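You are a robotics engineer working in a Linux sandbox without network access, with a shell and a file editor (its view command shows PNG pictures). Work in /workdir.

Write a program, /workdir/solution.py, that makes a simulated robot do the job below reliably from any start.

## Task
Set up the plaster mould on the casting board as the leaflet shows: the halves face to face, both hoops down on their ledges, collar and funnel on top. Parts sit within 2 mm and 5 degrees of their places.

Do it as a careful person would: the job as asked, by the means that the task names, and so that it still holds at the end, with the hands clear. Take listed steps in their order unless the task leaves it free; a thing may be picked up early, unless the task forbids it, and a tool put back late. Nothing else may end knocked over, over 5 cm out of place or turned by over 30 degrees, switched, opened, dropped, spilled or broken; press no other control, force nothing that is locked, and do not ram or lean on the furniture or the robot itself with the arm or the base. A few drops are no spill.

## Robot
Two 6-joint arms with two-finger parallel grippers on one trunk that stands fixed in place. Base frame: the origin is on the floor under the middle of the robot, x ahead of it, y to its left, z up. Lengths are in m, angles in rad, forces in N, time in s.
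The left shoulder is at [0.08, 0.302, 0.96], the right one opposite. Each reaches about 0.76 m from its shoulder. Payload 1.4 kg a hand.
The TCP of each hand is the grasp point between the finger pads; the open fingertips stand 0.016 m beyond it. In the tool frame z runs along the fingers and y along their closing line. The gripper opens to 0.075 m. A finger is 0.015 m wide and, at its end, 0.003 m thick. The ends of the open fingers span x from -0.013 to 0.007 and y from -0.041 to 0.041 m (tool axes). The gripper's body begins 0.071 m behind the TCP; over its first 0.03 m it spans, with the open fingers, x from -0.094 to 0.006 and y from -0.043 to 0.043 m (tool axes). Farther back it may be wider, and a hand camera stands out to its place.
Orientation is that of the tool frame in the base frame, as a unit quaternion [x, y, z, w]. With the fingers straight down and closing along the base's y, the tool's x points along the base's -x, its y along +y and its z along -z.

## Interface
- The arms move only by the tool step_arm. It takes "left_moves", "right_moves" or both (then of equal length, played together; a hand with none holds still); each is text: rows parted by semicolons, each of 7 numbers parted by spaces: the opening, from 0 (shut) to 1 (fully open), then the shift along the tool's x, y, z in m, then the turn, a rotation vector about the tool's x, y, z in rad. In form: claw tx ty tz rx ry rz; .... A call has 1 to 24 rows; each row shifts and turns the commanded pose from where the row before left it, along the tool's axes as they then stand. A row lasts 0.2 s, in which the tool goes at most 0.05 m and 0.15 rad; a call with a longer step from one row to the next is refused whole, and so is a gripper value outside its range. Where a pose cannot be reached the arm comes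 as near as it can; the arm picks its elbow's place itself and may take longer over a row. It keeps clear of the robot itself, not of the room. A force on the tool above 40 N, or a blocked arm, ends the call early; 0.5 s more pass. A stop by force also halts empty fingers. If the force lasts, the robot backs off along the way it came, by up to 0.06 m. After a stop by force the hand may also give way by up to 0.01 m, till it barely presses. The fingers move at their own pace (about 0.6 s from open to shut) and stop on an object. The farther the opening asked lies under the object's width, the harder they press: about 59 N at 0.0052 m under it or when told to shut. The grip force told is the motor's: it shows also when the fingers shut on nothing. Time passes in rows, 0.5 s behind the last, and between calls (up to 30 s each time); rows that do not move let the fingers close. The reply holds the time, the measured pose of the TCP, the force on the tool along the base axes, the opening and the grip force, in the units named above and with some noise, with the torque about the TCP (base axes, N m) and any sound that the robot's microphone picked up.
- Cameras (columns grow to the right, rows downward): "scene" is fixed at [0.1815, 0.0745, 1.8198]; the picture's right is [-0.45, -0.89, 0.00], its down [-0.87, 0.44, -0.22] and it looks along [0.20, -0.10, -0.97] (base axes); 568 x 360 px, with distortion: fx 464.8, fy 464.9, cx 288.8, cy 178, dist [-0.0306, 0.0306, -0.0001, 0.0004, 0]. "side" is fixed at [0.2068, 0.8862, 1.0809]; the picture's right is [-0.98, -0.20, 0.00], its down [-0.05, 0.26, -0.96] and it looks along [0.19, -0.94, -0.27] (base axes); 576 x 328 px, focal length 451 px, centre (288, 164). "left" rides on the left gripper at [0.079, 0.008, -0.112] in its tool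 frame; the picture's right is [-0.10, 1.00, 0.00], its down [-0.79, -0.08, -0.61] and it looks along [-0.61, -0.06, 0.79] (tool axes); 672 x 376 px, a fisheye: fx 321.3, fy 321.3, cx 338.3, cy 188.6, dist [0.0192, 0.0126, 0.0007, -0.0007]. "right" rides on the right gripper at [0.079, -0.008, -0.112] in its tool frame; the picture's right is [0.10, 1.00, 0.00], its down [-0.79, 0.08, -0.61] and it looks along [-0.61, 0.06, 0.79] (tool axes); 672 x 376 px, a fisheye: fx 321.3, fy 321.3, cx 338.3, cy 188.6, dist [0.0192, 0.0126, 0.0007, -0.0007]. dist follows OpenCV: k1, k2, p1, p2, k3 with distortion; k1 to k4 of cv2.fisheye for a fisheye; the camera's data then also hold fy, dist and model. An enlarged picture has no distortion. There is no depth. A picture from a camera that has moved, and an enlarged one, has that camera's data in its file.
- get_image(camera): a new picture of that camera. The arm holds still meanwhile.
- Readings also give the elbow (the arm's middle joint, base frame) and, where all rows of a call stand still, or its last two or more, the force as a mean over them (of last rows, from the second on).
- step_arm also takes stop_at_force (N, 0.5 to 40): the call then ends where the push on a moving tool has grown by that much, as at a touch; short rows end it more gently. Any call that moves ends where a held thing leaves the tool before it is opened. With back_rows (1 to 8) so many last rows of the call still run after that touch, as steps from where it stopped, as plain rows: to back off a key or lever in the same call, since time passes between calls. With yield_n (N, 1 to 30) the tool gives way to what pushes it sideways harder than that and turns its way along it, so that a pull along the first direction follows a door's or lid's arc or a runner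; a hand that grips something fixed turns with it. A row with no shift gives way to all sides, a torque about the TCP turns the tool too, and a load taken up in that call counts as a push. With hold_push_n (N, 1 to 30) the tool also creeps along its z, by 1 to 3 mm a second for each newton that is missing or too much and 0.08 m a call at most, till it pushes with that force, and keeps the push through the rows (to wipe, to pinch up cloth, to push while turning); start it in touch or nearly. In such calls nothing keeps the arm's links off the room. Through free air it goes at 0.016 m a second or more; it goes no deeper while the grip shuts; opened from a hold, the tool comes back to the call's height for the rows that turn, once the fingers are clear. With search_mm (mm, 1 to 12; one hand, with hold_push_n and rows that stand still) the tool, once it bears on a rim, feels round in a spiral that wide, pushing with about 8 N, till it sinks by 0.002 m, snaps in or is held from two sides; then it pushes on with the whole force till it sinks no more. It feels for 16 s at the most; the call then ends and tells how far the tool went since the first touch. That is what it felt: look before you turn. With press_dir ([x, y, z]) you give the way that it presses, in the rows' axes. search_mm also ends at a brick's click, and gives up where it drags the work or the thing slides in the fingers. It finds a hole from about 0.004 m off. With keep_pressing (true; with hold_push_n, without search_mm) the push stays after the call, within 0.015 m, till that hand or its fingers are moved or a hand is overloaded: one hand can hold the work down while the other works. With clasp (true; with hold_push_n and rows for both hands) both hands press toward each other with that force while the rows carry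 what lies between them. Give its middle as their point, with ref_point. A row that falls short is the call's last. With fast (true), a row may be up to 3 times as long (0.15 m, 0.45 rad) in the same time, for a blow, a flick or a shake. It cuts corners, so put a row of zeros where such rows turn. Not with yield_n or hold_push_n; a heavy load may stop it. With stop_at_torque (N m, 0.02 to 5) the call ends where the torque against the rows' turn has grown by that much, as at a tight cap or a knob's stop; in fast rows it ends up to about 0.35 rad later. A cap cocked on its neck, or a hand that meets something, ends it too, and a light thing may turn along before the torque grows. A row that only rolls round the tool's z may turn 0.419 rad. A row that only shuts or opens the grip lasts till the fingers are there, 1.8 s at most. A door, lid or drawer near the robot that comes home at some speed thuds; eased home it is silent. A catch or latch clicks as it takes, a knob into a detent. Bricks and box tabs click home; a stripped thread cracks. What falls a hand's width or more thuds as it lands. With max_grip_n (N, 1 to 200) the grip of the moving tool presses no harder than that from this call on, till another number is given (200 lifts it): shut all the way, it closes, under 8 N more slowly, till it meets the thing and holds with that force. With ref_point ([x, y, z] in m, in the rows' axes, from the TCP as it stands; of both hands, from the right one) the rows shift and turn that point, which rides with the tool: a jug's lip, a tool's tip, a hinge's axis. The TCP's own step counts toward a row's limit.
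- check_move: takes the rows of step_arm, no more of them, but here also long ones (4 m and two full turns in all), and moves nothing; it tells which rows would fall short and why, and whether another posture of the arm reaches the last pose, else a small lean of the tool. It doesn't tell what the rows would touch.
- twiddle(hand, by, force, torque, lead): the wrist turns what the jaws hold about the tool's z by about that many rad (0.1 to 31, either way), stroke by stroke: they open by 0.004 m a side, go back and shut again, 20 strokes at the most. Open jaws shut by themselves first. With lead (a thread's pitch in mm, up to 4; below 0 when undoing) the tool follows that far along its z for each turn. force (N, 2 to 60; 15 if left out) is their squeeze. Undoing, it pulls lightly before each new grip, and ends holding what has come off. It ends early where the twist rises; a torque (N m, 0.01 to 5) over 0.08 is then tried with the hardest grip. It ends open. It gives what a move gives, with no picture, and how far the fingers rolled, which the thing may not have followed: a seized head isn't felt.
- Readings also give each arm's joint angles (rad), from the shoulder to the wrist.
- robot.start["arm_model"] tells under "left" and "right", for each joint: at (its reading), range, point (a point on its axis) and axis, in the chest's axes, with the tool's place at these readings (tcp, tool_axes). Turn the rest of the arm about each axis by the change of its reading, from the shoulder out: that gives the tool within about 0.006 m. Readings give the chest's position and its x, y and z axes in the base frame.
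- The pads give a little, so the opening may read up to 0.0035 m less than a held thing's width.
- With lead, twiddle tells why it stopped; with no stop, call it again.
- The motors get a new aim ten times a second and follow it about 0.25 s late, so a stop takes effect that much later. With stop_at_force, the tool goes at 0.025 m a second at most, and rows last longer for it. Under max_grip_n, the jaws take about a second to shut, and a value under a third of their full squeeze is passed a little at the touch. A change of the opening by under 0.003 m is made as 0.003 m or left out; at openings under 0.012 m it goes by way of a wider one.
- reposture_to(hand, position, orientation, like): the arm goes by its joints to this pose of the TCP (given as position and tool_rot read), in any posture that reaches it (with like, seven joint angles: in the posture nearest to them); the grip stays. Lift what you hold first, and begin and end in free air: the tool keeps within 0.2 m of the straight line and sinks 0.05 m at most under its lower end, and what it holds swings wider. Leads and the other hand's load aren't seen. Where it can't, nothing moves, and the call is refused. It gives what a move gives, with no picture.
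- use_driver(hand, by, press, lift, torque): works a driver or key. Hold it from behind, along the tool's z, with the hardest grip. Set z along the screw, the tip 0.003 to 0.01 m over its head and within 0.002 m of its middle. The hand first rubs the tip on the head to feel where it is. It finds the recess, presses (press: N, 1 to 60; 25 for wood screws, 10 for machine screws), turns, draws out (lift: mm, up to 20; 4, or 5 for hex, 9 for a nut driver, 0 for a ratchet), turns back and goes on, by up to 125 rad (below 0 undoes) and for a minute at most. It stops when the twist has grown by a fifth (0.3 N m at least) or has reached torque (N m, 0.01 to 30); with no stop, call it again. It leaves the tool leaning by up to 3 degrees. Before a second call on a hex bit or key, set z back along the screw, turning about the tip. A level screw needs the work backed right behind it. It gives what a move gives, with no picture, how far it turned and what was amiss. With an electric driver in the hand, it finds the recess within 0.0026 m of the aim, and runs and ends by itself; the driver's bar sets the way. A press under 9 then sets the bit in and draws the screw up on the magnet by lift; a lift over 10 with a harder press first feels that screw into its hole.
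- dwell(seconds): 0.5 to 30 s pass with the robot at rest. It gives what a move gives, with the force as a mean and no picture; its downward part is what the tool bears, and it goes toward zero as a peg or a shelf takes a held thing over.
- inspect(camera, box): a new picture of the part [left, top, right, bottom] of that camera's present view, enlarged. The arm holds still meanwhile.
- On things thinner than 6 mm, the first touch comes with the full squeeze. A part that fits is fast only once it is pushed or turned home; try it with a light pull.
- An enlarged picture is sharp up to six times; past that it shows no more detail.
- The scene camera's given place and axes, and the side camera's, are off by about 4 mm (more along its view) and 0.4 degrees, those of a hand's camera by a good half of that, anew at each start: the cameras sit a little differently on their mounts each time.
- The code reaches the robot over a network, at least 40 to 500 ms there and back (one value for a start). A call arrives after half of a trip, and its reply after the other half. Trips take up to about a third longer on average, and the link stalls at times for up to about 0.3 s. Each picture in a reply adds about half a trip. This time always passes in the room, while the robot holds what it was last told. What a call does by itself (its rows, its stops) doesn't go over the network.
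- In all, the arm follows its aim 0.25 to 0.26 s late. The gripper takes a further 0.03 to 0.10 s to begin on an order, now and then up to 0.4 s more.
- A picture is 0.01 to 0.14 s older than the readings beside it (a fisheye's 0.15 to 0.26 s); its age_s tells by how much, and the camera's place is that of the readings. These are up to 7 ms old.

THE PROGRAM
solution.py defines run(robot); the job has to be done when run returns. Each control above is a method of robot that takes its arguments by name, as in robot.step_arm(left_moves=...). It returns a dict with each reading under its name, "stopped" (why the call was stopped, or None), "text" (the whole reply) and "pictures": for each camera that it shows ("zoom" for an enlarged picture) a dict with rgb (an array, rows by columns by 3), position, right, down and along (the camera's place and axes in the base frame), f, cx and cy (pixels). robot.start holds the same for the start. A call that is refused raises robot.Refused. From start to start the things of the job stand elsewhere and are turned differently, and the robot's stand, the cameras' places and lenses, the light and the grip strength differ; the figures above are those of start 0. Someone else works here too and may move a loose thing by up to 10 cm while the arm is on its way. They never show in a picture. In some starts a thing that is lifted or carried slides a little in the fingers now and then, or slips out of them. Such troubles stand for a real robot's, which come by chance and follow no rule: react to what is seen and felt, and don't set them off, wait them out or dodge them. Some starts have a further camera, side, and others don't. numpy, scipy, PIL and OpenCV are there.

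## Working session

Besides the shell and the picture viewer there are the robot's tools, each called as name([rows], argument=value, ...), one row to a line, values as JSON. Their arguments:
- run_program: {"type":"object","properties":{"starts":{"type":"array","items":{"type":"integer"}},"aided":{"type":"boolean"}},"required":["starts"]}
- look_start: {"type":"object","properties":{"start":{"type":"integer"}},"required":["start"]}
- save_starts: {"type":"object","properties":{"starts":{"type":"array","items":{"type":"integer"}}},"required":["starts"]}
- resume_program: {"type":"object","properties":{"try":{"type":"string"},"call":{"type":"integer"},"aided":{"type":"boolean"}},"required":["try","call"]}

Start 0 reads:
t: 0.0
left_position: [0.3046, 0.3229, 1.0271]
left_tool_rot: [0.006, 1.0, -0.004, 0.002]
left_wrist_force: [-0.1, 0.1, -0.2]
left_torque: [-0.05, -0.04, 0.02]
left_grip_width: 0.075
left_grip_force: 0.0
left_joint angles: [-0.082, 0.077, 0.0, 1.557, 1.504, 1.562, -0.094]
left_elbow: [0.1001, 0.3031, 1.2228]
right_position: [0.3035, -0.3893, 0.9904]
right_tool_rot: [0.002, 1.0, -0.003, -0.004]
right_wrist_force: [-1.0, -0.2, 0.1]
right_torque: [0.0, 0.0, -0.01]
right_grip_width: 0.075
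right_grip_force: 0.0
right_joint angles: [-0.297, 0.117, 0.0, 1.663, 1.37, 1.58, -0.293]
right_elbow: [0.1082, -0.315, 1.2219]
chest position: [0.0001, 0.0002, 0.9599]
chest axes: [[1.0, 0.0004, 0.0], [-0.0004, 1.0, 0.0], [0.0, 0.0, 1.0]]
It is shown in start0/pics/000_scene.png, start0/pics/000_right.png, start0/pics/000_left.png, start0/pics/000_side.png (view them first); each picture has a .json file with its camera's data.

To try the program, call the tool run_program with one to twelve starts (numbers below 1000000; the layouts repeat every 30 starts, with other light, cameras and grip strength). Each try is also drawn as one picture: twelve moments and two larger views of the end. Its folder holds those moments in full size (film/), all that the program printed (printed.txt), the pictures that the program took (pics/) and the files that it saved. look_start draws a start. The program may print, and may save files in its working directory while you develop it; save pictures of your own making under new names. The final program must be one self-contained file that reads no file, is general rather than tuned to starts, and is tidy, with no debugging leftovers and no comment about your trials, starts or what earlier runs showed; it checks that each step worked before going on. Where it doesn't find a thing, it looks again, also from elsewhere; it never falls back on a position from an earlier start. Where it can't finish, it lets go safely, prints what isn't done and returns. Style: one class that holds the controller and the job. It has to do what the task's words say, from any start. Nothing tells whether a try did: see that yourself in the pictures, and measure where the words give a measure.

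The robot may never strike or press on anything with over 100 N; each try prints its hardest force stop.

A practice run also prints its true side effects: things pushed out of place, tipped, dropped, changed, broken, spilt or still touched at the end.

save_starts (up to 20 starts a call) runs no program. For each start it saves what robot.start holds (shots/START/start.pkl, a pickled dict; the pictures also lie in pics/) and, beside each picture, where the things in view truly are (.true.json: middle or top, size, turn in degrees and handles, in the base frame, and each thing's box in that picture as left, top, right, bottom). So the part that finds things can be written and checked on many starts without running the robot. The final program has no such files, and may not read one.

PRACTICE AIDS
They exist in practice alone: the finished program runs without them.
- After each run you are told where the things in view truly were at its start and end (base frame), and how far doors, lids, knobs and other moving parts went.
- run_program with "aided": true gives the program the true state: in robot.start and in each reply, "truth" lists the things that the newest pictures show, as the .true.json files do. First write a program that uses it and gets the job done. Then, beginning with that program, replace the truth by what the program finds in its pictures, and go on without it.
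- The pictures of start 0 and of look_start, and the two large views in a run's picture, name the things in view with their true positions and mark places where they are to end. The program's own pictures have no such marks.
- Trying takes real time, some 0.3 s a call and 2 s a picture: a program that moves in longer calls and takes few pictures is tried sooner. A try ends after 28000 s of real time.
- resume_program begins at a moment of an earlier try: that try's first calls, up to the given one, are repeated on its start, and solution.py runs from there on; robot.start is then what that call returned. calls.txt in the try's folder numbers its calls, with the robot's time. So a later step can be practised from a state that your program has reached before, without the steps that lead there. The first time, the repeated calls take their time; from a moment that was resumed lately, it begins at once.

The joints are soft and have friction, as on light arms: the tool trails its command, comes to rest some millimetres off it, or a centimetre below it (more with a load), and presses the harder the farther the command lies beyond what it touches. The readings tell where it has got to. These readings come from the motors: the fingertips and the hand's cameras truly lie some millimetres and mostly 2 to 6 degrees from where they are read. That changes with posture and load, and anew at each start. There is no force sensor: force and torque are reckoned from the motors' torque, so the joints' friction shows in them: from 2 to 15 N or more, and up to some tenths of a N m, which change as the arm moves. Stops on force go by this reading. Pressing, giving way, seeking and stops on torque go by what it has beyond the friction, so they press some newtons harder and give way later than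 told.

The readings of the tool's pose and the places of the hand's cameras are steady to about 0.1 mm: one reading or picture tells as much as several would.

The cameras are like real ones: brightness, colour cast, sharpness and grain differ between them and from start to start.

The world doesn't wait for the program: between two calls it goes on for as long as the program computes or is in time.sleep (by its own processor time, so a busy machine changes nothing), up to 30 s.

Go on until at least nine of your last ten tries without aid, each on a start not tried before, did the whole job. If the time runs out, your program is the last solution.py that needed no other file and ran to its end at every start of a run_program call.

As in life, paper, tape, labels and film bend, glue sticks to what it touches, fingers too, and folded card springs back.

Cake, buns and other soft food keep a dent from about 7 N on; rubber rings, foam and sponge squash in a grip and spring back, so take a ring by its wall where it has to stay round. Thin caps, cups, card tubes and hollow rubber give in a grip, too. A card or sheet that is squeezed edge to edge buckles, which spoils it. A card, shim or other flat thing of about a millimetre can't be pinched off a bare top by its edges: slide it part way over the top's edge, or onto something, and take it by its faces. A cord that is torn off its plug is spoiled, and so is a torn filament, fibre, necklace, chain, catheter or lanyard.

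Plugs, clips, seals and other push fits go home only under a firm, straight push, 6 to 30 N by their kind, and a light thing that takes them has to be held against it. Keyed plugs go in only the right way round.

```bash
cd /workdir; ls -laR . | head -60; for f in start0/pics/*.json; do echo $f; cat $f; echo; done; nproc; free -g; python3 -c "import cv2, scipy, numpy; print(cv2.__version__, scipy.__version__, numpy.__version__)"; python3 --version
```

```text
.:
total 16
drwxr-xr-x  4 agent agent 4096 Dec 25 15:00 .
drwxr-xr-x 22 root  root  4096 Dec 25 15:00 ..
drwxr-xr-x  2 agent agent 4096 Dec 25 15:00 pics
drwxr-xr-x  3 agent agent 4096 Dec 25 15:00 start0

./pics:
total 8
drwxr-xr-x 2 agent agent 4096 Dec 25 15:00 .
drwxr-xr-x 4 agent agent 4096 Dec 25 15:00 ..

./start0:
total 12
drwxr-xr-x 3 agent agent 4096 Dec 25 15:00 .
drwxr-xr-x 4 agent agent 4096 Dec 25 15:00 ..
drwxr-xr-x 2 agent agent 4096 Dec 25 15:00 pics

./start0/pics:
total 1324
drwxr-xr-x 2 agent agent   4096 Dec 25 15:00 .
drwxr-xr-x 3 agent agent   4096 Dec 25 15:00 ..
-rw-r--r-- 1 agent agent    272 Jan  1  1970 000_left.json
-rw-r--r-- 1 agent agent 377296 Jan  1  1970 000_left.png
-rw-r--r-- 1 agent agent    275 Jan  1  1970 000_right.json
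-rw-r--r-- 1 agent agent 305912 Jan  1  1970 000_right.png
-rw-r--r-- 1 agent agent    278 Jan  1  1970 000_scene.json
-rw-r--r-- 1 agent agent 330331 Jan  1  1970 000_scene.png
-rw-r--r-- 1 agent agent    198 Jan  1  1970 000_side.json
-rw-r--r-- 1 agent agent 307708 Jan  1  1970 000_side.png
start0/pics/000_left.json
{"position": [0.2258, 0.3323, 1.1388], "right": [0.11, 0.9939, -0.008], "down": [0.7837, -0.0818, 0.6157], "along": [0.6112, -0.0741, -0.788], "f": 321.3, "cx": 338.3, "cy": 188.6, "fy": 321.3, "dist": [0.0192, 0.0126, 0.0007, -0.0007], "model": "fisheye", "age_s": 0.182}
start0/pics/000_right.json
{"position": [0.2249, -0.3969, 1.1022], "right": [-0.0946, 0.9955, -0.0059], "down": [0.793, 0.0789, 0.6041], "along": [0.6018, 0.0525, -0.7968], "f": 321.3, "cx": 338.3, "cy": 188.6, "fy": 321.3, "dist": [0.0192, 0.0126, 0.0007, -0.0007], "model": "fisheye", "age_s": 0.159}
start0/pics/000_scene.json
{"position": [0.1815, 0.0745, 1.8198], "right": [-0.4521, -0.8919, 0.0], "down": [-0.8692, 0.4406, -0.2244], "along": [0.2002, -0.1015, -0.9745], "f": 464.8, "cx": 288.8, "cy": 178.0, "fy": 464.9, "dist": [-0.0306, 0.0306, -0.0001, 0.0004, 0], "model": "radial", "age_s": 0.023}
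start0/pics/000_side.json
{"position": [0.2068, 0.8862, 1.0809], "right": [-0.9807, -0.1956, 0.0], "down": [-0.0524, 0.263, -0.9634], "along": [0.1884, -0.9448, -0.2681], "f": 450.6, "cx": 288.0, "cy": 164.0, "age_s": 0.042}
2
               total        used        free      shared  buff/cache   available
Mem:               3           0           3           0           0           3
Swap:              0           0           0
4.12.0 1.16.1 2.3.5
Python 3.13.15
```

View /workdir/start0/pics/000_scene.png

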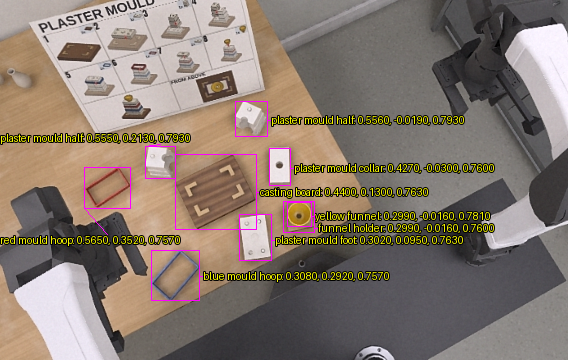

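View /workdir/start0/pics/000_right.png

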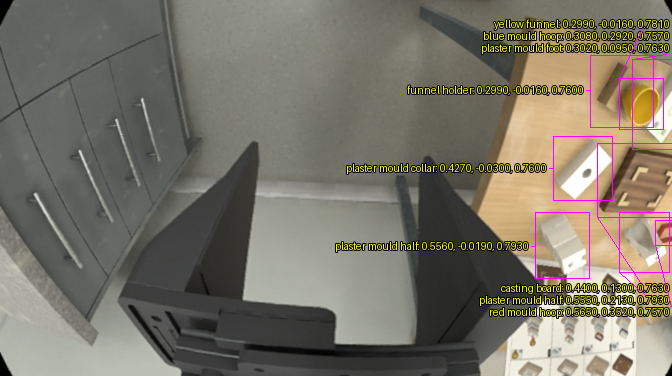

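View /workdir/start0/pics/000_left.png

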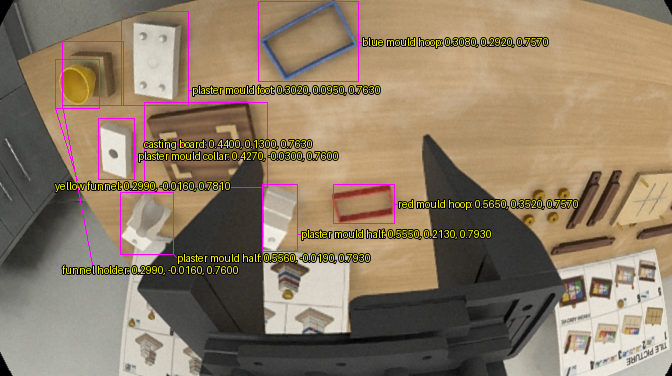

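View /workdir/start0/pics/000_side.png

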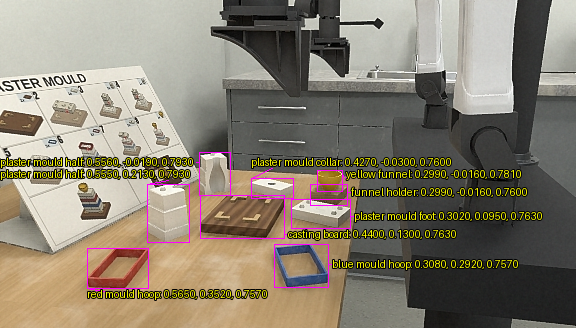

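save_starts(starts=[0,1,2,3,4,5,6,7,8,9,10,11,12,13,14,15,16,17,18,19])

```text
shots/0: start.pkl, pics/000_scene.true.json, pics/000_right.true.json, pics/000_left.true.json, pics/000_side.true.json
shots/1: start.pkl, pics/000_scene.true.json, pics/000_right.true.json, pics/000_left.true.json, pics/000_side.true.json
shots/2: start.pkl, pics/000_scene.true.json, pics/000_right.true.json, pics/000_left.true.json, pics/000_side.true.json
shots/3: start.pkl, pics/000_scene.true.json, pics/000_right.true.json, pics/000_left.true.json, pics/000_side.true.json
shots/4: start.pkl, pics/000_scene.true.json, pics/000_right.true.json, pics/000_left.true.json, pics/000_side.true.json
shots/5: start.pkl, pics/000_scene.true.json, pics/000_right.true.json, pics/000_left.true.json, pics/000_side.true.json
shots/6: start.pkl, pics/000_scene.true.json, pics/000_right.true.json, pics/000_left.true.json, pics/000_side.true.json
shots/7: start.pkl, pics/000_scene.true.json, pics/000_right.true.json, pics/000_left.true.json, pics/000_side.true.json
shots/8: start.pkl, pics/000_scene.true.json, pics/000_right.true.json, pics/000_left.true.json, pics/000_side.true.json
shots/9: start.pkl, pics/000_scene.true.json, pics/000_right.true.json, pics/000_left.true.json, pics/000_side.true.json
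shots/10: start.pkl, pics/000_scene.true.json, pics/000_right.true.json, pics/000_left.true.json, pics/000_side.true.json
shots/11: start.pkl, pics/000_scene.true.json, pics/000_right.true.json, pics/000_left.true.json, pics/000_side.true.json
shots/12: start.pkl, pics/000_scene.true.json, pics/000_right.true.json, pics/000_left.true.json, pics/000_side.true.json
shots/13: start.pkl, pics/000_scene.true.json, pics/000_right.true.json, pics/000_left.true.json, pics/000_side.true.json
shots/14: start.pkl, pics/000_scene.true.json, pics/000_right.true.json, pics/000_left.true.json, pics/000_side.true.json
shots/15: start.pkl, pics/000_scene.true.json, pics/000_right.true.json, pics/000_left.true.json, pics/000_side.true.json
shots/16: start.pkl, pics/000_scene.true.json, pics/000_right.true.json, pics/000_left.true.json, pics/000_side.true.json
shots/17: start.pkl, pics/000_scene.true.json, pics/000_right.true.json, pics/000_left.true.json, pics/000_side.true.json
shots/18: start.pkl, pics/000_scene.true.json, pics/000_right.true.json, pics/000_left.true.json, pics/000_side.true.json
shots/19: start.pkl, pics/000_scene.true.json, pics/000_right.true.json, pics/000_left.true.json, pics/000_side.true.json
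```

look_start(start=1)

```text
t: 0.0
left_position: [0.297, 0.1549, 0.9967]
left_tool_rot: [0.002, 1.0, 0.003, 0.005]
left_wrist_force: [-0.6, 0.1, -0.5]
left_torque: [0.0, 0.0, 0.03]
left_grip_width: 0.075
left_grip_force: 0.1
left_joint angles: [0.482, 0.166, 0.0, 1.578, 1.393, 1.58, 0.478]
left_elbow: [0.1162, 0.2709, 1.2198]
right_position: [0.2625, -0.0787, 0.9932]
right_tool_rot: [-0.003, 1.0, 0.002, 0.005]
right_wrist_force: [-0.9, 0.0, -0.3]
right_torque: [0.02, 0.01, 0.02]
right_grip_width: 0.075
right_grip_force: 0.1
right_joint angles: [0.733, 0.218, 0.0, 1.529, 1.384, 1.574, 0.728]
right_elbow: [0.1171, -0.2481, 1.2179]
chest position: [-0.0, -0.0, 0.96]
chest axes: [[1.0, 0.0, 0.0], [0.0, 1.0, 0.0], [0.0, 0.0, 1.0]]
pictures: runs/002_start1/pics/000_scene.png, runs/002_start1/pics/000_right.png, runs/002_start1/pics/000_left.png, runs/002_start1/pics/000_side.png
```

```bash
cd /workdir; ls -R shots/0 runs | head -40; cat shots/0/pics/000_scene.true.json; python3 -c "
import pickle
d=pickle.load(open('shots/0/start.pkl','rb'))
for k,v in d.items():
    if k=='pictures':
        for c,p in v.items():
            print(c,{a:(b if a!='rgb' else b.shape) for a,b in p.items()})
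    else: print(k,':',v)
"
```

```text
runs:
002_start1

runs/002_start1:
pics

runs/002_start1/pics:
000_left.json
000_left.png
000_right.json
000_right.png
000_scene.json
000_scene.png
000_side.json
000_side.png

shots/0:
pics
start.pkl

shots/0/pics:
000_left.json
000_left.png
000_left.true.json
000_right.json
000_right.png
000_right.true.json
000_scene.json
000_scene.png
000_scene.true.json
000_side.json
000_side.png
000_side.true.json
{"time_s": 0.0, "things": [{"name": "casting board", "centre": [0.44, 0.13, 0.763], "size": [0.15, 0.12, 0.026], "yaw": -90.0, "tilt": 0, "foot_top_z": [0.75, 0.776], "box": [175, 154, 256, 229]}, {"name": "plaster mould foot", "centre": [0.302, 0.095, 0.763], "size": [0.096, 0.058, 0.026], "yaw": -19.0, "tilt": 0, "foot_top_z": [0.75, 0.776], "box": [239, 214, 271, 260]}, {"name": "plaster mould half", "centre": [0.555, 0.213, 0.793], "size": [0.048, 0.058, 0.086], "yaw": 57.0, "tilt": 0, "foot_top_z": [0.75, 0.836], "box": [145, 146, 175, 178]}, {"name": "plaster mould half", "centre": [0.556, -0.019, 0.793], "size": [0.048, 0.058, 0.086], "yaw": -53.0, "tilt": 0, "foot_top_z": [0.75, 0.836], "box": [235, 101, 267, 136]}, {"name": "blue mould hoop", "centre": [0.308, 0.292, 0.757], "size": [0.097, 0.059, 0.014], "yaw": -67.0, "tilt": 0, "foot_top_z": [0.75, 0.764], "box": [151, 250, 199, 300]}, {"name": "red mould hoop", "centre": [0.565, 0.352, 0.757], "size": [0.091, 0.053, 0.014], "yaw": -82.0, "tilt": 0, "foot_top_z": [0.75, 0.764], "box": [84, 167, 130, 208]}, {"name": "plaster mould collar", "centre": [0.427, -0.03, 0.76], "size": [0.084, 0.046, 0.02], "yaw": 154.0, "tilt": 0, "foot_top_z": [0.75, 0.77], "box": [269, 148, 290, 185]}, {"name": "yellow funnel", "centre": [0.299, -0.016, 0.781], "size": [0.052, 0.052, 0.048], "yaw":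 -105.0, "tilt": 0, "foot_top_z": [0.757, 0.805], "box": [287, 202, 311, 226]}, {"name": "funnel holder", "centre": [0.299, -0.016, 0.76], "size": [0.06, 0.06, 0.021], "yaw": -105.0, "tilt": 0, "foot_top_z": [0.75, 0.771], "box": [283, 201, 314, 232]}]}stopped : None
text : t: 0.0
left_position: [0.3046, 0.3229, 1.0271]
left_tool_rot: [0.006, 1.0, -0.004, 0.002]
left_wrist_force: [-0.1, 0.1, -0.2]
left_torque: [-0.05, -0.04, 0.02]
left_grip_width: 0.075
left_grip_force: 0.0
left_joint angles: [-0.082, 0.077, 0.0, 1.557, 1.504, 1.562, -0.094]
left_elbow: [0.1001, 0.3031, 1.2228]
right_position: [0.3035, -0.3893, 0.9904]
right_tool_rot: [0.002, 1.0, -0.003, -0.004]
right_wrist_force: [-1.0, -0.2, 0.1]
right_torque: [0.0, 0.0, -0.01]
right_grip_width: 0.075
right_grip_force: 0.0
right_joint angles: [-0.297, 0.117, 0.0, 1.663, 1.37, 1.58, -0.293]
right_elbow: [0.1082, -0.315, 1.2219]
chest position: [0.0001, 0.0002, 0.9599]
chest axes: [[1.0, 0.0004, 0.0], [-0.0004, 1.0, 0.0], [0.0, 0.0, 1.0]]
t : 0.0
left_position : [0.3046, 0.3229, 1.0271]
left_tool_rot : [0.006, 1.0, -0.004, 0.002]
left_wrist_force : [-0.1, 0.1, -0.2]
left_torque : [-0.05, -0.04, 0.02]
left_grip_width : 0.075
left_grip_force : 0.0
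left_joint angles : [-0.082, 0.077, 0.0, 1.557, 1.504, 1.562, -0.094]
left_elbow : [0.1001, 0.3031, 1.2228]
right_position : [0.3035, -0.3893, 0.9904]
right_tool_rot : [0.002, 1.0, -0.003, -0.004]
right_wrist_force : [-1.0, -0.2, 0.1]
right_torque : [0.0, 0.0, -0.01]
right_grip_width : 0.075
right_grip_force : 0.0
right_joint angles : [-0.297, 0.117, 0.0, 1.663, 1.37, 1.58, -0.293]
right_elbow : [0.1082, -0.315, 1.2219]
chest position : [0.0001, 0.0002, 0.9599]
chest axes : [[1.0, 0.0004, 0.0], [-0.0004, 1.0, 0.0], [0.0, 0.0, 1.0]]
scene {'position': array([0.1815, 0.0745, 1.8198]), 'right': array([-0.4521, -0.8919,  0.    ]), 'down': array([-0.8692,  0.4406, -0.2244]), 'along': array([ 0.2002, -0.1015, -0.9745]), 'f': 464.8, 'cx': 288.8, 'cy': 178.0, 'fy': 464.9, 'dist': array([-0.0306,  0.0306, -0.0001,  0.0004,  0.    ]), 'model': 'radial', 'age_s': 0.023, 'rgb': (360, 568, 3)}
right {'position': array([ 0.2249, -0.3969,  1.1022]), 'right': array([-0.0946,  0.9955, -0.0059]), 'down': array([0.793 , 0.0789, 0.6041]), 'along': array([ 0.6018,  0.0525, -0.7968]), 'f': 321.3, 'cx': 338.3, 'cy': 188.6, 'fy': 321.3, 'dist': array([ 0.0192,  0.0126,  0.0007, -0.0007]), 'model': 'fisheye', 'age_s': 0.159, 'rgb': (376, 672, 3)}
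left {'position': array([0.2258, 0.3323, 1.1388]), 'right': array([ 0.11  ,  0.9939, -0.008 ]), 'down': array([ 0.7837, -0.0818,  0.6157]), 'along': array([ 0.6112, -0.0741, -0.788 ]), 'f': 321.3, 'cx': 338.3, 'cy': 188.6, 'fy': 321.3, 'dist': array([ 0.0192,  0.0126,  0.0007, -0.0007]), 'model': 'fisheye', 'age_s': 0.182, 'rgb': (376, 672, 3)}
side {'position': array([0.2068, 0.8862, 1.0809]), 'right': array([-0.9807, -0.1956,  0.    ]), 'down': array([-0.0524,  0.263 , -0.9634]), 'along': array([ 0.1884, -0.9448, -0.2681]), 'f': 450.6, 'cx': 288.0, 'cy': 164.0, 'age_s': 0.042, 'rgb': (328, 576, 3)}
arm_model : {'left': {'at': [-0.08151, 0.07714, 0.0, 1.55701, 1.50378, 1.56259, -0.09425], 'range': [[-2.58309, 3.01942], [-1.53589, 2.05949], [0.0, 0.0], [0.03491, 3.05433], [-1.53589, 1.53589], [0.03491, 3.10669], [-2.05949, 2.05949]], 'point': [[0.06, 0.3, -0.0409], [0.0799, 0.3016, 0.0], [0.0799, 0.3016, 0.0], [0.1002, 0.3033, 0.2632], [0.3477, 0.3235, 0.3076], [0.3873, 0.3268, 0.2338], [0.3481, 0.3233, 0.1983]], 'axis': [[0.0, 0.0, -1.0], [-0.0815, 0.9967, 0.0], [0.0, 0.0, 0.0], [-0.0815, 0.9967, 0.0], [-0.0815, 0.9967, 0.0], [0.9967, 0.0815, 0.0037], [-0.0043, 0.0079, 1.0]], 'slides': [False, False, False, False, False, False, False], 'tcp': [0.3047, 0.3228, 0.0671], 'tool_axes': [[-0.9999, 0.0127, -0.0044], [0.0127, 0.9999, -0.0079], [0.0043, -0.0079, -1.0]]}, 'right': {'at': [-0.29671, 0.11606, 0.0, 1.66278, 1.36973, 1.57917, -0.29356], 'range': [[-2.58309, 3.01942], [-1.53589, 2.05949], [0.0, 0.0], [0.03491, 3.05433], [-1.53589, 1.53589], [0.03491, 3.10669], [-2.05949, 2.05949]], 'point': [[0.06, -0.3, -0.0409], [0.0791, -0.3058, 0.0], [0.0791, -0.3058, 0.0], [0.1084, -0.3148, 0.2622], [0.3495, -0.3885, 0.2703], [0.3867, -0.3999, 0.196], [0.3486, -0.3886, 0.161]], 'axis':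 [[0.0, 0.0, 1.0], [0.2924, 0.9563, 0.0], [0.0, 0.0, 0.0], [0.2924, 0.9563, 0.0], [0.2924, 0.9563, 0.0], [-0.9563, 0.2924, 0.007], [-0.0091, -0.006, -0.9999]], 'slides': [False, False, False, False, False, False, False], 'tcp': [0.3034, -0.3892, 0.0304], 'tool_axes': [[-1.0, 0.0032, 0.0091], [0.0032, 1.0, -0.006], [-0.0091, -0.006, -0.9999]]}}
```

View /workdir/runs/002_start1/pics/000_scene.png

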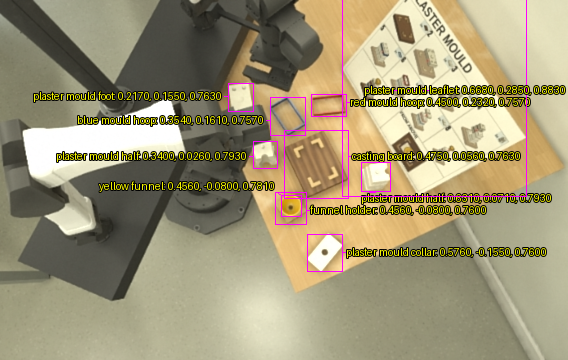

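View /workdir/runs/002_start1/pics/000_side.png

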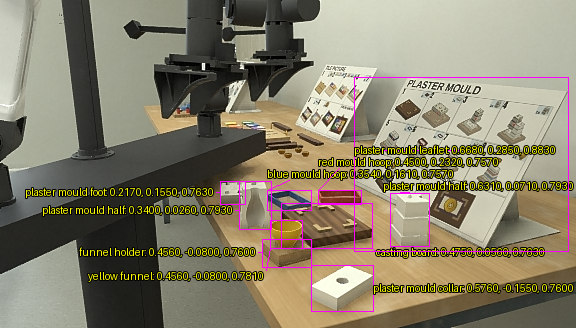

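save_starts(starts=[20,21,22,23,24,25,26,27,28,29])

```text
shots/20: start.pkl, pics/000_scene.true.json, pics/000_right.true.json, pics/000_left.true.json, pics/000_side.true.json
shots/21: start.pkl, pics/000_scene.true.json, pics/000_right.true.json, pics/000_left.true.json, pics/000_side.true.json
shots/22: start.pkl, pics/000_scene.true.json, pics/000_right.true.json, pics/000_left.true.json, pics/000_side.true.json
shots/23: start.pkl, pics/000_scene.true.json, pics/000_right.true.json, pics/000_left.true.json, pics/000_side.true.json
shots/24: start.pkl, pics/000_scene.true.json, pics/000_right.true.json, pics/000_left.true.json, pics/000_side.true.json
shots/25: start.pkl, pics/000_scene.true.json, pics/000_right.true.json, pics/000_left.true.json, pics/000_side.true.json
shots/26: start.pkl, pics/000_scene.true.json, pics/000_right.true.json, pics/000_left.true.json, pics/000_side.true.json
shots/27: start.pkl, pics/000_scene.true.json, pics/000_right.true.json, pics/000_left.true.json, pics/000_side.true.json
shots/28: start.pkl, pics/000_scene.true.json, pics/000_right.true.json, pics/000_left.true.json, pics/000_side.true.json
shots/29: start.pkl, pics/000_scene.true.json, pics/000_right.true.json, pics/000_left.true.json, pics/000_side.true.json
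```

```bash
cd /workdir; cat > solution.py <<'E'
import numpy as np, cv2
def run(robot):
    def z(cam,box,name):
        r=robot.inspect(camera=cam,box=box)
        p=r['pictures']['zoom']
        print(name,{k:(v if k!='rgb' else v.shape) for k,v in p.items()})
        cv2.imwrite(name+'.png',p['rgb'][:,:,::-1])
        return r
    r=z('scene',[25,0,275,135],'leaf')
    print(r['text'])
    z('scene',[40,0,160,80],'leaf1')
    z('scene',[140,0,260,80],'leaf2')
    z('scene',[70,55,190,135],'leaf3')
    z('scene',[160,45,280,125],'leaf4')
    z('scene',[225,95,325,195],'p1')
    z('scene',[225,180,325,270],'p2')
    z('scene',[135,135,265,235],'p3')
    z('side',[130,140,250,250],'s1')
    z('side',[240,160,360,240],'s2')
    z('side',[80,230,170,300],'s3')
    z('side',[255,230,345,300],'s4')
E
python3 - <<'E'
import json,pickle,glob
for s in range(20):
    T={}
    for f in glob.glob(f'/workdir/shots/{s}/pics/*.true.json'):
        for t in json.load(open(f))['things']:
            T[(t['name'],tuple(t['centre']))]=t
    d=pickle.load(open(f'/workdir/shots/{s}/start.pkl','rb'))
    print('==',s,list(d['pictures']),d['left_position'],d['right_position'],d['chest position'],d['pictures']['scene']['position'],d['pictures']['scene']['rgb'].shape,d['pictures']['scene']['f'])
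    for k,t in T.items(): print('   ',t['name'],t['centre'],t['size'],t['yaw'],t['tilt'])
E
```

```text
== 0 ['scene', 'right', 'left', 'side'] [0.3046, 0.3229, 1.0271] [0.3035, -0.3893, 0.9904] [0.0001, 0.0002, 0.9599] [0.1815 0.0745 1.8198] (360, 568, 3) 464.8
    casting board [0.44, 0.13, 0.763] [0.15, 0.12, 0.026] -90.0 0
    plaster mould foot [0.302, 0.095, 0.763] [0.096, 0.058, 0.026] -19.0 0
    plaster mould half [0.555, 0.213, 0.793] [0.048, 0.058, 0.086] 57.0 0
    plaster mould half [0.556, -0.019, 0.793] [0.048, 0.058, 0.086] -53.0 0
    blue mould hoop [0.308, 0.292, 0.757] [0.097, 0.059, 0.014] -67.0 0
    red mould hoop [0.565, 0.352, 0.757] [0.091, 0.053, 0.014] -82.0 0
    plaster mould collar [0.427, -0.03, 0.76] [0.084, 0.046, 0.02] 154.0 0
    yellow funnel [0.299, -0.016, 0.781] [0.052, 0.052, 0.048] -105.0 0
    funnel holder [0.299, -0.016, 0.76] [0.06, 0.06, 0.021] -105.0 0
== 1 ['scene', 'right', 'left', 'side'] [0.297, 0.1549, 0.9967] [0.2625, -0.0787, 0.9932] [-0.0, -0.0, 0.96] [ 0.5051 -0.2203  1.7027] (360, 568, 3) 366.4
    casting board [0.475, 0.056, 0.763] [0.15, 0.12, 0.026] -44.0 0
    plaster mould foot [0.217, 0.155, 0.763] [0.096, 0.058, 0.026] 121.0 0
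    plaster mould half [0.34, 0.026, 0.793] [0.048, 0.058, 0.086] 122.0 0
    plaster mould half [0.631, 0.071, 0.793] [0.048, 0.058, 0.086] -151.0 0
    blue mould hoop [0.354, 0.161, 0.757] [0.097, 0.059, 0.014] -37.0 0
    red mould hoop [0.45, 0.232, 0.757] [0.091, 0.053, 0.014] 27.0 0
    plaster mould collar [0.576, -0.155, 0.76] [0.084, 0.046, 0.02] 70.0 0
    yellow funnel [0.456, -0.08, 0.781] [0.052, 0.052, 0.048] -37.0 0
    funnel holder [0.456, -0.08, 0.76] [0.06, 0.06, 0.021] -37.0 0
    plaster mould leaflet [0.668, 0.285, 0.883] [0.42, 0.193, 0.265] -42.0 0
== 2 ['scene', 'right', 'left', 'side'] [0.3007, 0.2569, 0.9708] [0.2988, -0.4062, 0.9675] [0.0, -0.0, 0.9599] [ 0.204  -0.1877  1.7986] (360, 568, 3) 309.8
    casting board [0.487, 0.174, 0.763] [0.15, 0.12, 0.026] -89.0 0
    plaster mould foot [0.356, 0.103, 0.763] [0.096, 0.058, 0.026] -129.0 0
    plaster mould half [0.546, 0.025, 0.793] [0.048, 0.058, 0.086] -33.0 0
    plaster mould half [0.516, -0.09, 0.793] [0.048, 0.058, 0.086] -62.0 0
    blue mould hoop [0.531, 0.403, 0.757] [0.097, 0.059, 0.014] 11.0 0
    red mould hoop [0.605, 0.184, 0.757] [0.091, 0.053, 0.014] -92.0 0
    plaster mould collar [0.389, -0.118, 0.76] [0.084, 0.046, 0.02] -74.0 0
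    yellow funnel [0.363, -0.016, 0.781] [0.052, 0.052, 0.048] -96.0 0
    funnel holder [0.363, -0.016, 0.76] [0.06, 0.06, 0.021] -96.0 0
== 3 ['scene', 'right', 'left', 'side'] [0.2867, 0.4289, 0.9937] [0.3495, -0.2692, 0.9765] [0.0001, 0.0, 0.96] [0.1157 0.105  1.7478] (360, 568, 3) 464.8
    casting board [0.482, -0.064, 0.763] [0.15, 0.12, 0.026] 15.0 0
    plaster mould foot [0.351, 0.171, 0.763] [0.096, 0.058, 0.026] 41.0 0
    plaster mould half [0.547, -0.2, 0.793] [0.048, 0.058, 0.086] 84.0 0
    plaster mould half [0.626, -0.26, 0.793] [0.048, 0.058, 0.086] 19.0 0
    blue mould hoop [0.484, 0.134, 0.757] [0.097, 0.059, 0.014] -67.0 0
    red mould hoop [0.605, 0.105, 0.757] [0.091, 0.053, 0.014] -157.0 0
    plaster mould collar [0.454, -0.209, 0.76] [0.084, 0.046, 0.02] -122.0 0
    yellow funnel [0.349, -0.228, 0.781] [0.052, 0.052, 0.048] -99.0 0
    funnel holder [0.349, -0.228, 0.76] [0.06, 0.06, 0.021] -99.0 0
    brass thumb nut [0.62, 0.467, 0.757] [0.024, 0.024, 0.014] 90.0 0
== 4 ['scene', 'right', 'left', 'side'] [0.2997, 0.1446, 1.0249] [0.3196, -0.101, 0.9765] [0.0001, -0.0001, 0.96] [0.6673 0.236  1.7161] (360, 568, 3) 348.7
    casting board [0.548, 0.007, 0.763] [0.15, 0.12, 0.026] -167.0 0
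    plaster mould foot [0.362, 0.182, 0.763] [0.096, 0.058, 0.026] -137.0 0
    plaster mould half [0.456, -0.137, 0.793] [0.048, 0.058, 0.086] 171.0 0
    plaster mould half [0.588, -0.163, 0.793] [0.048, 0.058, 0.086] -37.0 0
    blue mould hoop [0.526, 0.161, 0.757] [0.097, 0.059, 0.014] -91.0 0
    red mould hoop [0.587, 0.357, 0.757] [0.091, 0.053, 0.014] -169.0 0
    plaster mould collar [0.35, 0.077, 0.76] [0.084, 0.046, 0.02] 7.0 0
    yellow funnel [0.398, -0.012, 0.781] [0.052, 0.052, 0.048] -104.0 0
    funnel holder [0.398, -0.012, 0.76] [0.06, 0.06, 0.021] -104.0 0
== 5 ['scene', 'right', 'left', 'side'] [0.2748, 0.4417, 0.9722] [0.2982, -0.1495, 0.976] [0.0001, -0.0003, 0.9598] [0.298  0.3427 1.7509] (360, 568, 3) 415.3
    casting board [0.589, -0.026, 0.763] [0.15, 0.12, 0.026] 31.0 0
    plaster mould foot [0.414, 0.038, 0.763] [0.096, 0.058, 0.026] -36.0 0
    plaster mould half [0.388, -0.221, 0.793] [0.048, 0.058, 0.086] 56.0 0
    plaster mould half [0.687, -0.174, 0.793] [0.048, 0.058, 0.086] -93.0 0
    blue mould hoop [0.52, 0.24, 0.757] [0.097, 0.059, 0.014] 87.0 0
    red mould hoop [0.635, 0.14, 0.757] [0.091, 0.053, 0.014] 117.0 0
    plaster mould collar [0.488, -0.214, 0.76] [0.084, 0.046, 0.02] -131.0 0
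    yellow funnel [0.442, -0.069, 0.781] [0.052, 0.052, 0.048] -79.0 0
    funnel holder [0.442, -0.069, 0.76] [0.06, 0.06, 0.021] -79.0 0
== 6 ['scene', 'right', 'left', 'side'] [0.2982, 0.1519, 0.9713] [0.3199, -0.0967, 0.9714] [-0.0, 0.0001, 0.96] [0.697  0.1124 1.7074] (360, 568, 3) 338.3
    casting board [0.486, 0.052, 0.763] [0.15, 0.12, 0.026] -89.0 0
    plaster mould foot [0.641, 0.11, 0.763] [0.096, 0.058, 0.026] -93.0 0
    plaster mould half [0.35, 0.044, 0.793] [0.048, 0.058, 0.086] -101.0 0
    plaster mould half [0.588, -0.076, 0.793] [0.048, 0.058, 0.086] 99.0 0
    blue mould hoop [0.378, 0.2, 0.757] [0.097, 0.059, 0.014] -89.0 0
    red mould hoop [0.564, 0.345, 0.757] [0.091, 0.053, 0.014] 5.0 0
    plaster mould collar [0.489, -0.156, 0.76] [0.084, 0.046, 0.02] 104.0 0
    yellow funnel [0.355, -0.06, 0.781] [0.052, 0.052, 0.048] -71.0 0
    funnel holder [0.355, -0.06, 0.76] [0.06, 0.06, 0.021] -71.0 0
== 7 ['scene', 'right', 'left', 'side'] [0.3111, 0.1261, 0.9769] [0.2595, -0.4644, 1.003] [-0.0001, 0.0001, 0.9599] [ 0.7034 -0.3105  1.7715] (360, 568, 3) 462.1
    casting board [0.463, 0.023, 0.763] [0.15, 0.12, 0.026] 17.0 0
    plaster mould foot [0.523, 0.316, 0.763] [0.096, 0.058, 0.026] 4.0 0
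    plaster mould half [0.66, -0.099, 0.793] [0.048, 0.058, 0.086] 113.0 0
    plaster mould half [0.396, -0.192, 0.793] [0.048, 0.058, 0.086] 130.0 0
    blue mould hoop [0.445, 0.176, 0.757] [0.097, 0.059, 0.014] 128.0 0
    red mould hoop [0.562, 0.176, 0.757] [0.091, 0.053, 0.014] 113.0 0
    plaster mould collar [0.54, -0.163, 0.76] [0.084, 0.046, 0.02] 123.0 0
    yellow funnel [0.433, -0.108, 0.781] [0.052, 0.052, 0.048] -86.0 0
    funnel holder [0.433, -0.108, 0.76] [0.06, 0.06, 0.021] -86.0 0
== 8 ['scene', 'right', 'left', 'side'] [0.2795, 0.189, 1.0322] [0.2641, -0.0659, 0.9757] [-0.0001, -0.0001, 0.96] [ 0.2455 -0.1739  1.6944] (360, 568, 3) 417.9
    casting board [0.498, 0.066, 0.763] [0.15, 0.12, 0.026] -86.0 0
    plaster mould foot [0.38, 0.277, 0.763] [0.096, 0.058, 0.026] -72.0 0
    plaster mould half [0.61, 0.074, 0.793] [0.048, 0.058, 0.086] 8.0 0
    plaster mould half [0.535, -0.143, 0.793] [0.048, 0.058, 0.086] -158.0 0
    blue mould hoop [0.487, 0.334, 0.757] [0.097, 0.059, 0.014] 106.0 0
    red mould hoop [0.6, 0.259, 0.757] [0.091, 0.053, 0.014] -90.0 0
    plaster mould collar [0.397, -0.146, 0.76] [0.084, 0.046, 0.02] 178.0 0
    yellow funnel [0.375, 0.075, 0.781] [0.052, 0.052, 0.048] -56.0 0
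    funnel holder [0.375, 0.075, 0.76] [0.06, 0.06, 0.021] -56.0 0
== 9 ['scene', 'right', 'left', 'side'] [0.3009, 0.1417, 0.9766] [0.3028, -0.1386, 0.976] [0.0, 0.0001, 0.9601] [0.1773 0.2452 1.7606] (360, 568, 3) 420.0
    casting board [0.396, 0.02, 0.763] [0.15, 0.12, 0.026] -1.0 0
    plaster mould foot [0.383, 0.23, 0.763] [0.096, 0.058, 0.026] 103.0 0
    plaster mould half [0.548, -0.075, 0.793] [0.048, 0.058, 0.086] 117.0 0
    plaster mould half [0.477, -0.21, 0.793] [0.048, 0.058, 0.086] 109.0 0
    blue mould hoop [0.524, 0.178, 0.757] [0.097, 0.059, 0.014] -54.0 0
    red mould hoop [0.565, 0.326, 0.757] [0.091, 0.053, 0.014] 44.0 0
    plaster mould collar [0.365, -0.197, 0.76] [0.084, 0.046, 0.02] 17.0 0
    yellow funnel [0.366, -0.1, 0.781] [0.052, 0.052, 0.048] -114.0 0
    funnel holder [0.366, -0.1, 0.76] [0.06, 0.06, 0.021] -114.0 0
== 10 ['scene', 'right', 'left', 'side'] [0.2683, 0.4528, 0.9751] [0.291, -0.1654, 1.0146] [0.0, 0.0, 0.9598] [0.0818 0.3329 2.07  ] (360, 568, 3) 464.8
    casting board [0.478, 0.03, 0.763] [0.15, 0.12, 0.026] -123.0 0
    plaster mould foot [0.317, 0.213, 0.763] [0.096, 0.058, 0.026] -147.0 0
    plaster mould half [0.509, -0.159, 0.793] [0.048, 0.058, 0.086] -129.0 0
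    plaster mould half [0.31, -0.016, 0.793] [0.048, 0.058, 0.086] -32.0 0
    blue mould hoop [0.424, 0.21, 0.757] [0.097, 0.059, 0.014] -91.0 0
    red mould hoop [0.527, 0.193, 0.757] [0.091, 0.053, 0.014] 75.0 0
    plaster mould collar [0.399, -0.2, 0.76] [0.084, 0.046, 0.02] 176.0 0
    yellow funnel [0.298, -0.12, 0.781] [0.052, 0.052, 0.048] -102.0 0
    funnel holder [0.298, -0.12, 0.76] [0.06, 0.06, 0.021] -102.0 0
    brass thumb nut [0.57, 0.567, 0.757] [0.024, 0.024, 0.014] 90.0 0
    brass thumb nut [0.63, 0.567, 0.757] [0.024, 0.024, 0.014] 90.0 0
== 11 ['scene', 'right', 'left', 'side'] [0.32, 0.0929, 0.9723] [0.2768, -0.1865, 1.0188] [-0.0001, -0.0, 0.96] [ 0.5912 -0.1158  1.6969] (360, 568, 3) 378.3
    casting board [0.427, -0.021, 0.763] [0.15, 0.12, 0.026] -89.0 0
    plaster mould foot [0.298, 0.027, 0.763] [0.096, 0.058, 0.026] -7.0 0
    plaster mould half [0.542, -0.046, 0.793] [0.048, 0.058, 0.086] -1.0 0
    plaster mould half [0.429, -0.2, 0.793] [0.048, 0.058, 0.086] -51.0 0
    blue mould hoop [0.394, 0.139, 0.757] [0.097, 0.059, 0.014] 146.0 0
    red mould hoop [0.519, 0.123, 0.757] [0.091, 0.053, 0.014] -135.0 0
    plaster mould collar [0.313, -0.254, 0.76] [0.084, 0.046, 0.02] -24.0 0
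    yellow funnel [0.331, -0.162, 0.781] [0.052, 0.052, 0.048] -104.0 0
    funnel holder [0.331, -0.162, 0.76] [0.06, 0.06, 0.021] -104.0 0
    plaster mould leaflet [0.693, -0.096, 0.883] [0.42, 0.193, 0.265] -89.0 0
== 12 ['scene', 'right', 'left', 'side'] [0.2943, 0.1577, 1.0146] [0.3051, -0.1333, 1.0101] [-0.0001, 0.0001, 0.9601] [ 0.5094 -0.048   1.7698] (360, 568, 3) 332.7
    casting board [0.497, 0.103, 0.763] [0.15, 0.12, 0.026] -68.0 0
    plaster mould foot [0.427, 0.275, 0.763] [0.096, 0.058, 0.026] 85.0 0
    plaster mould half [0.45, -0.154, 0.793] [0.048, 0.058, 0.086] -161.0 0
    plaster mould half [0.615, -0.167, 0.793] [0.048, 0.058, 0.086] -153.0 0
    blue mould hoop [0.357, 0.123, 0.757] [0.097, 0.059, 0.014] -99.0 0
    red mould hoop [0.539, 0.321, 0.757] [0.091, 0.053, 0.014] -129.0 0
    plaster mould collar [0.47, -0.056, 0.76] [0.084, 0.046, 0.02] -162.0 0
    yellow funnel [0.363, -0.053, 0.781] [0.052, 0.052, 0.048] -102.0 0
    funnel holder [0.363, -0.053, 0.76] [0.06, 0.06, 0.021] -102.0 0
== 13 ['scene', 'right', 'left', 'side'] [0.3038, 0.3009, 0.9766] [0.298, -0.3988, 0.9734] [0.0, 0.0001, 0.96] [0.3278 0.0104 1.7999] (360, 568, 3) 351.9
    casting board [0.563, 0.16, 0.763] [0.15, 0.12, 0.026] 91.0 0
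    plaster mould foot [0.381, 0.31, 0.763] [0.096, 0.058, 0.026] 77.0 0
    plaster mould half [0.52, -0.068, 0.793] [0.048, 0.058, 0.086] -150.0 0
    plaster mould half [0.624, -0.059, 0.793] [0.048, 0.058, 0.086] -91.0 0
    blue mould hoop [0.483, 0.32, 0.757] [0.097, 0.059, 0.014] -93.0 0
    red mould hoop [0.615, 0.308, 0.757] [0.091, 0.053, 0.014] -79.0 0
    plaster mould collar [0.417, 0.177, 0.76] [0.084, 0.046, 0.02] -167.0 0
    yellow funnel [0.404, 0.013, 0.781] [0.052, 0.052, 0.048] -68.0 0
    funnel holder [0.404, 0.013, 0.76] [0.06, 0.06, 0.021] -68.0 0
== 14 ['scene', 'right', 'left', 'side'] [0.3119, 0.1152, 0.9762] [0.2926, -0.1594, 1.0259] [0.0001, 0.0, 0.96] [ 0.5768 -0.0964  1.7389] (360, 568, 3) 342.6
    casting board [0.453, 0.025, 0.763] [0.15, 0.12, 0.026] 29.0 0
    plaster mould foot [0.375, 0.206, 0.763] [0.096, 0.058, 0.026] -37.0 0
    plaster mould half [0.476, -0.14, 0.793] [0.048, 0.058, 0.086] 36.0 0
    plaster mould half [0.576, -0.248, 0.793] [0.048, 0.058, 0.086] 135.0 0
    blue mould hoop [0.294, 0.037, 0.757] [0.097, 0.059, 0.014] -107.0 0
    red mould hoop [0.516, 0.199, 0.757] [0.091, 0.053, 0.014] -121.0 0
    plaster mould collar [0.398, -0.202, 0.76] [0.084, 0.046, 0.02] 91.0 0
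    yellow funnel [0.301, -0.205, 0.781] [0.052, 0.052, 0.048] -92.0 0
    funnel holder [0.301, -0.205, 0.76] [0.06, 0.06, 0.021] -92.0 0
== 15 ['scene', 'right', 'left', 'side'] [0.2706, 0.0437, 0.977] [0.2869, -0.2703, 1.0342] [-0.0001, -0.0, 0.9599] [0.6941 0.0224 1.7021] (360, 568, 3) 372.6
    casting board [0.469, -0.075, 0.763] [0.15, 0.12, 0.026] -159.0 0
    plaster mould foot [0.337, 0.194, 0.763] [0.096, 0.058, 0.026] 75.0 0
    plaster mould half [0.381, -0.32, 0.793] [0.048, 0.058, 0.086] -84.0 0
    plaster mould half [0.319, 0.038, 0.793] [0.048, 0.058, 0.086] -156.0 0
    blue mould hoop [0.522, 0.079, 0.757] [0.097, 0.059, 0.014] -128.0 0
    red mould hoop [0.474, 0.227, 0.757] [0.091, 0.053, 0.014] -57.0 0
    plaster mould collar [0.474, -0.213, 0.76] [0.084, 0.046, 0.02] 152.0 0
    yellow funnel [0.321, -0.151, 0.781] [0.052, 0.052, 0.048] -54.0 0
    funnel holder [0.321, -0.151, 0.76] [0.06, 0.06, 0.021] -54.0 0
    plaster mould leaflet [0.702, 0.039, 0.883] [0.42, 0.193, 0.265] -89.0 0
== 16 ['scene', 'right', 'left', 'side'] [0.3191, 0.0984, 0.9766] [0.2732, -0.1876, 1.0316] [0.0001, -0.0, 0.9599] [0.4786 0.0565 1.7594] (360, 568, 3) 359.1
    casting board [0.467, 0.018, 0.763] [0.15, 0.12, 0.026] 177.0 0
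    plaster mould foot [0.348, 0.187, 0.763] [0.096, 0.058, 0.026] 44.0 0
    plaster mould half [0.369, -0.268, 0.793] [0.048, 0.058, 0.086] -104.0 0
    plaster mould half [0.571, -0.25, 0.793] [0.048, 0.058, 0.086] -156.0 0
    blue mould hoop [0.483, 0.205, 0.757] [0.097, 0.059, 0.014] -87.0 0
    red mould hoop [0.595, 0.179, 0.757] [0.091, 0.053, 0.014] 4.0 0
    plaster mould collar [0.46, -0.249, 0.76] [0.084, 0.046, 0.02] -109.0 0
    yellow funnel [0.435, -0.111, 0.781] [0.052, 0.052, 0.048] -66.0 0
    funnel holder [0.435, -0.111, 0.76] [0.06, 0.06, 0.021] -66.0 0
== 17 ['scene', 'right', 'left', 'side'] [0.2939, 0.1591, 0.9763] [0.2634, -0.0565, 1.0059] [0.0001, 0.0001, 0.96] [0.6441 0.1074 1.7186] (360, 568, 3) 368.5
    casting board [0.375, 0.048, 0.763] [0.15, 0.12, 0.026] -109.0 0
    plaster mould foot [0.277, 0.257, 0.763] [0.096, 0.058, 0.026] -97.0 0
    plaster mould half [0.482, -0.092, 0.793] [0.048, 0.058, 0.086] -167.0 0
    plaster mould half [0.381, -0.172, 0.793] [0.048, 0.058, 0.086] -81.0 0
    blue mould hoop [0.367, 0.229, 0.757] [0.097, 0.059, 0.014] -86.0 0
    red mould hoop [0.482, 0.314, 0.757] [0.091, 0.053, 0.014] -164.0 0
    plaster mould collar [0.25, -0.009, 0.76] [0.084, 0.046, 0.02] -88.0 0
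    yellow funnel [0.277, -0.12, 0.781] [0.052, 0.052, 0.048] -78.0 0
    funnel holder [0.277, -0.12, 0.76] [0.06, 0.06, 0.021] -78.0 0
    plaster mould leaflet [0.704, 0.061, 0.883] [0.42, 0.193, 0.265] -75.0 0
== 18 ['scene', 'right', 'left', 'side'] [0.3467, 0.232, 0.975] [0.2888, -0.4165, 0.9725] [-0.0001, 0.0001, 0.96] [0.0221 0.1547 2.1481] (360, 568, 3) 464.8
    casting board [0.606, 0.141, 0.763] [0.15, 0.12, 0.026] -70.0 0
    plaster mould foot [0.517, 0.457, 0.763] [0.096, 0.058, 0.026] -73.0 0
    plaster mould half [0.468, 0.094, 0.793] [0.048, 0.058, 0.086] -179.0 0
    plaster mould half [0.566, -0.004, 0.793] [0.048, 0.058, 0.086] -19.0 0
    blue mould hoop [0.583, 0.331, 0.757] [0.097, 0.059, 0.014] -93.0 0
    red mould hoop [0.425, 0.24, 0.757] [0.091, 0.053, 0.014] 99.0 0
    plaster mould collar [0.476, -0.127, 0.76] [0.084, 0.046, 0.02] 131.0 0
    yellow funnel [0.418, 0.001, 0.781] [0.052, 0.052, 0.048] -64.0 0
    funnel holder [0.418, 0.001, 0.76] [0.06, 0.06, 0.021] -64.0 0
== 19 ['scene', 'right', 'left', 'side'] [0.31, 0.1219, 0.9774] [0.307, -0.1433, 0.9805] [0.0, -0.0, 0.9599] [ 0.7423 -0.0449  1.7233] (360, 568, 3) 373.9
    casting board [0.383, 0.034, 0.763] [0.15, 0.12, 0.026] -180.0 0
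    plaster mould foot [0.302, 0.183, 0.763] [0.096, 0.058, 0.026] 150.0 0
    plaster mould half [0.642, -0.262, 0.793] [0.048, 0.058, 0.086] 55.0 0
    plaster mould half [0.553, -0.179, 0.793] [0.048, 0.058, 0.086] -167.0 0
    blue mould hoop [0.445, 0.233, 0.757] [0.097, 0.059, 0.014] 168.0 0
    red mould hoop [0.57, 0.176, 0.757] [0.091, 0.053, 0.014] 61.0 0
    plaster mould collar [0.43, -0.212, 0.76] [0.084, 0.046, 0.02] -104.0 0
    yellow funnel [0.322, -0.133, 0.781] [0.052, 0.052, 0.048] -106.0 0
    funnel holder [0.322, -0.133, 0.76] [0.06, 0.06, 0.021] -106.0 0
```

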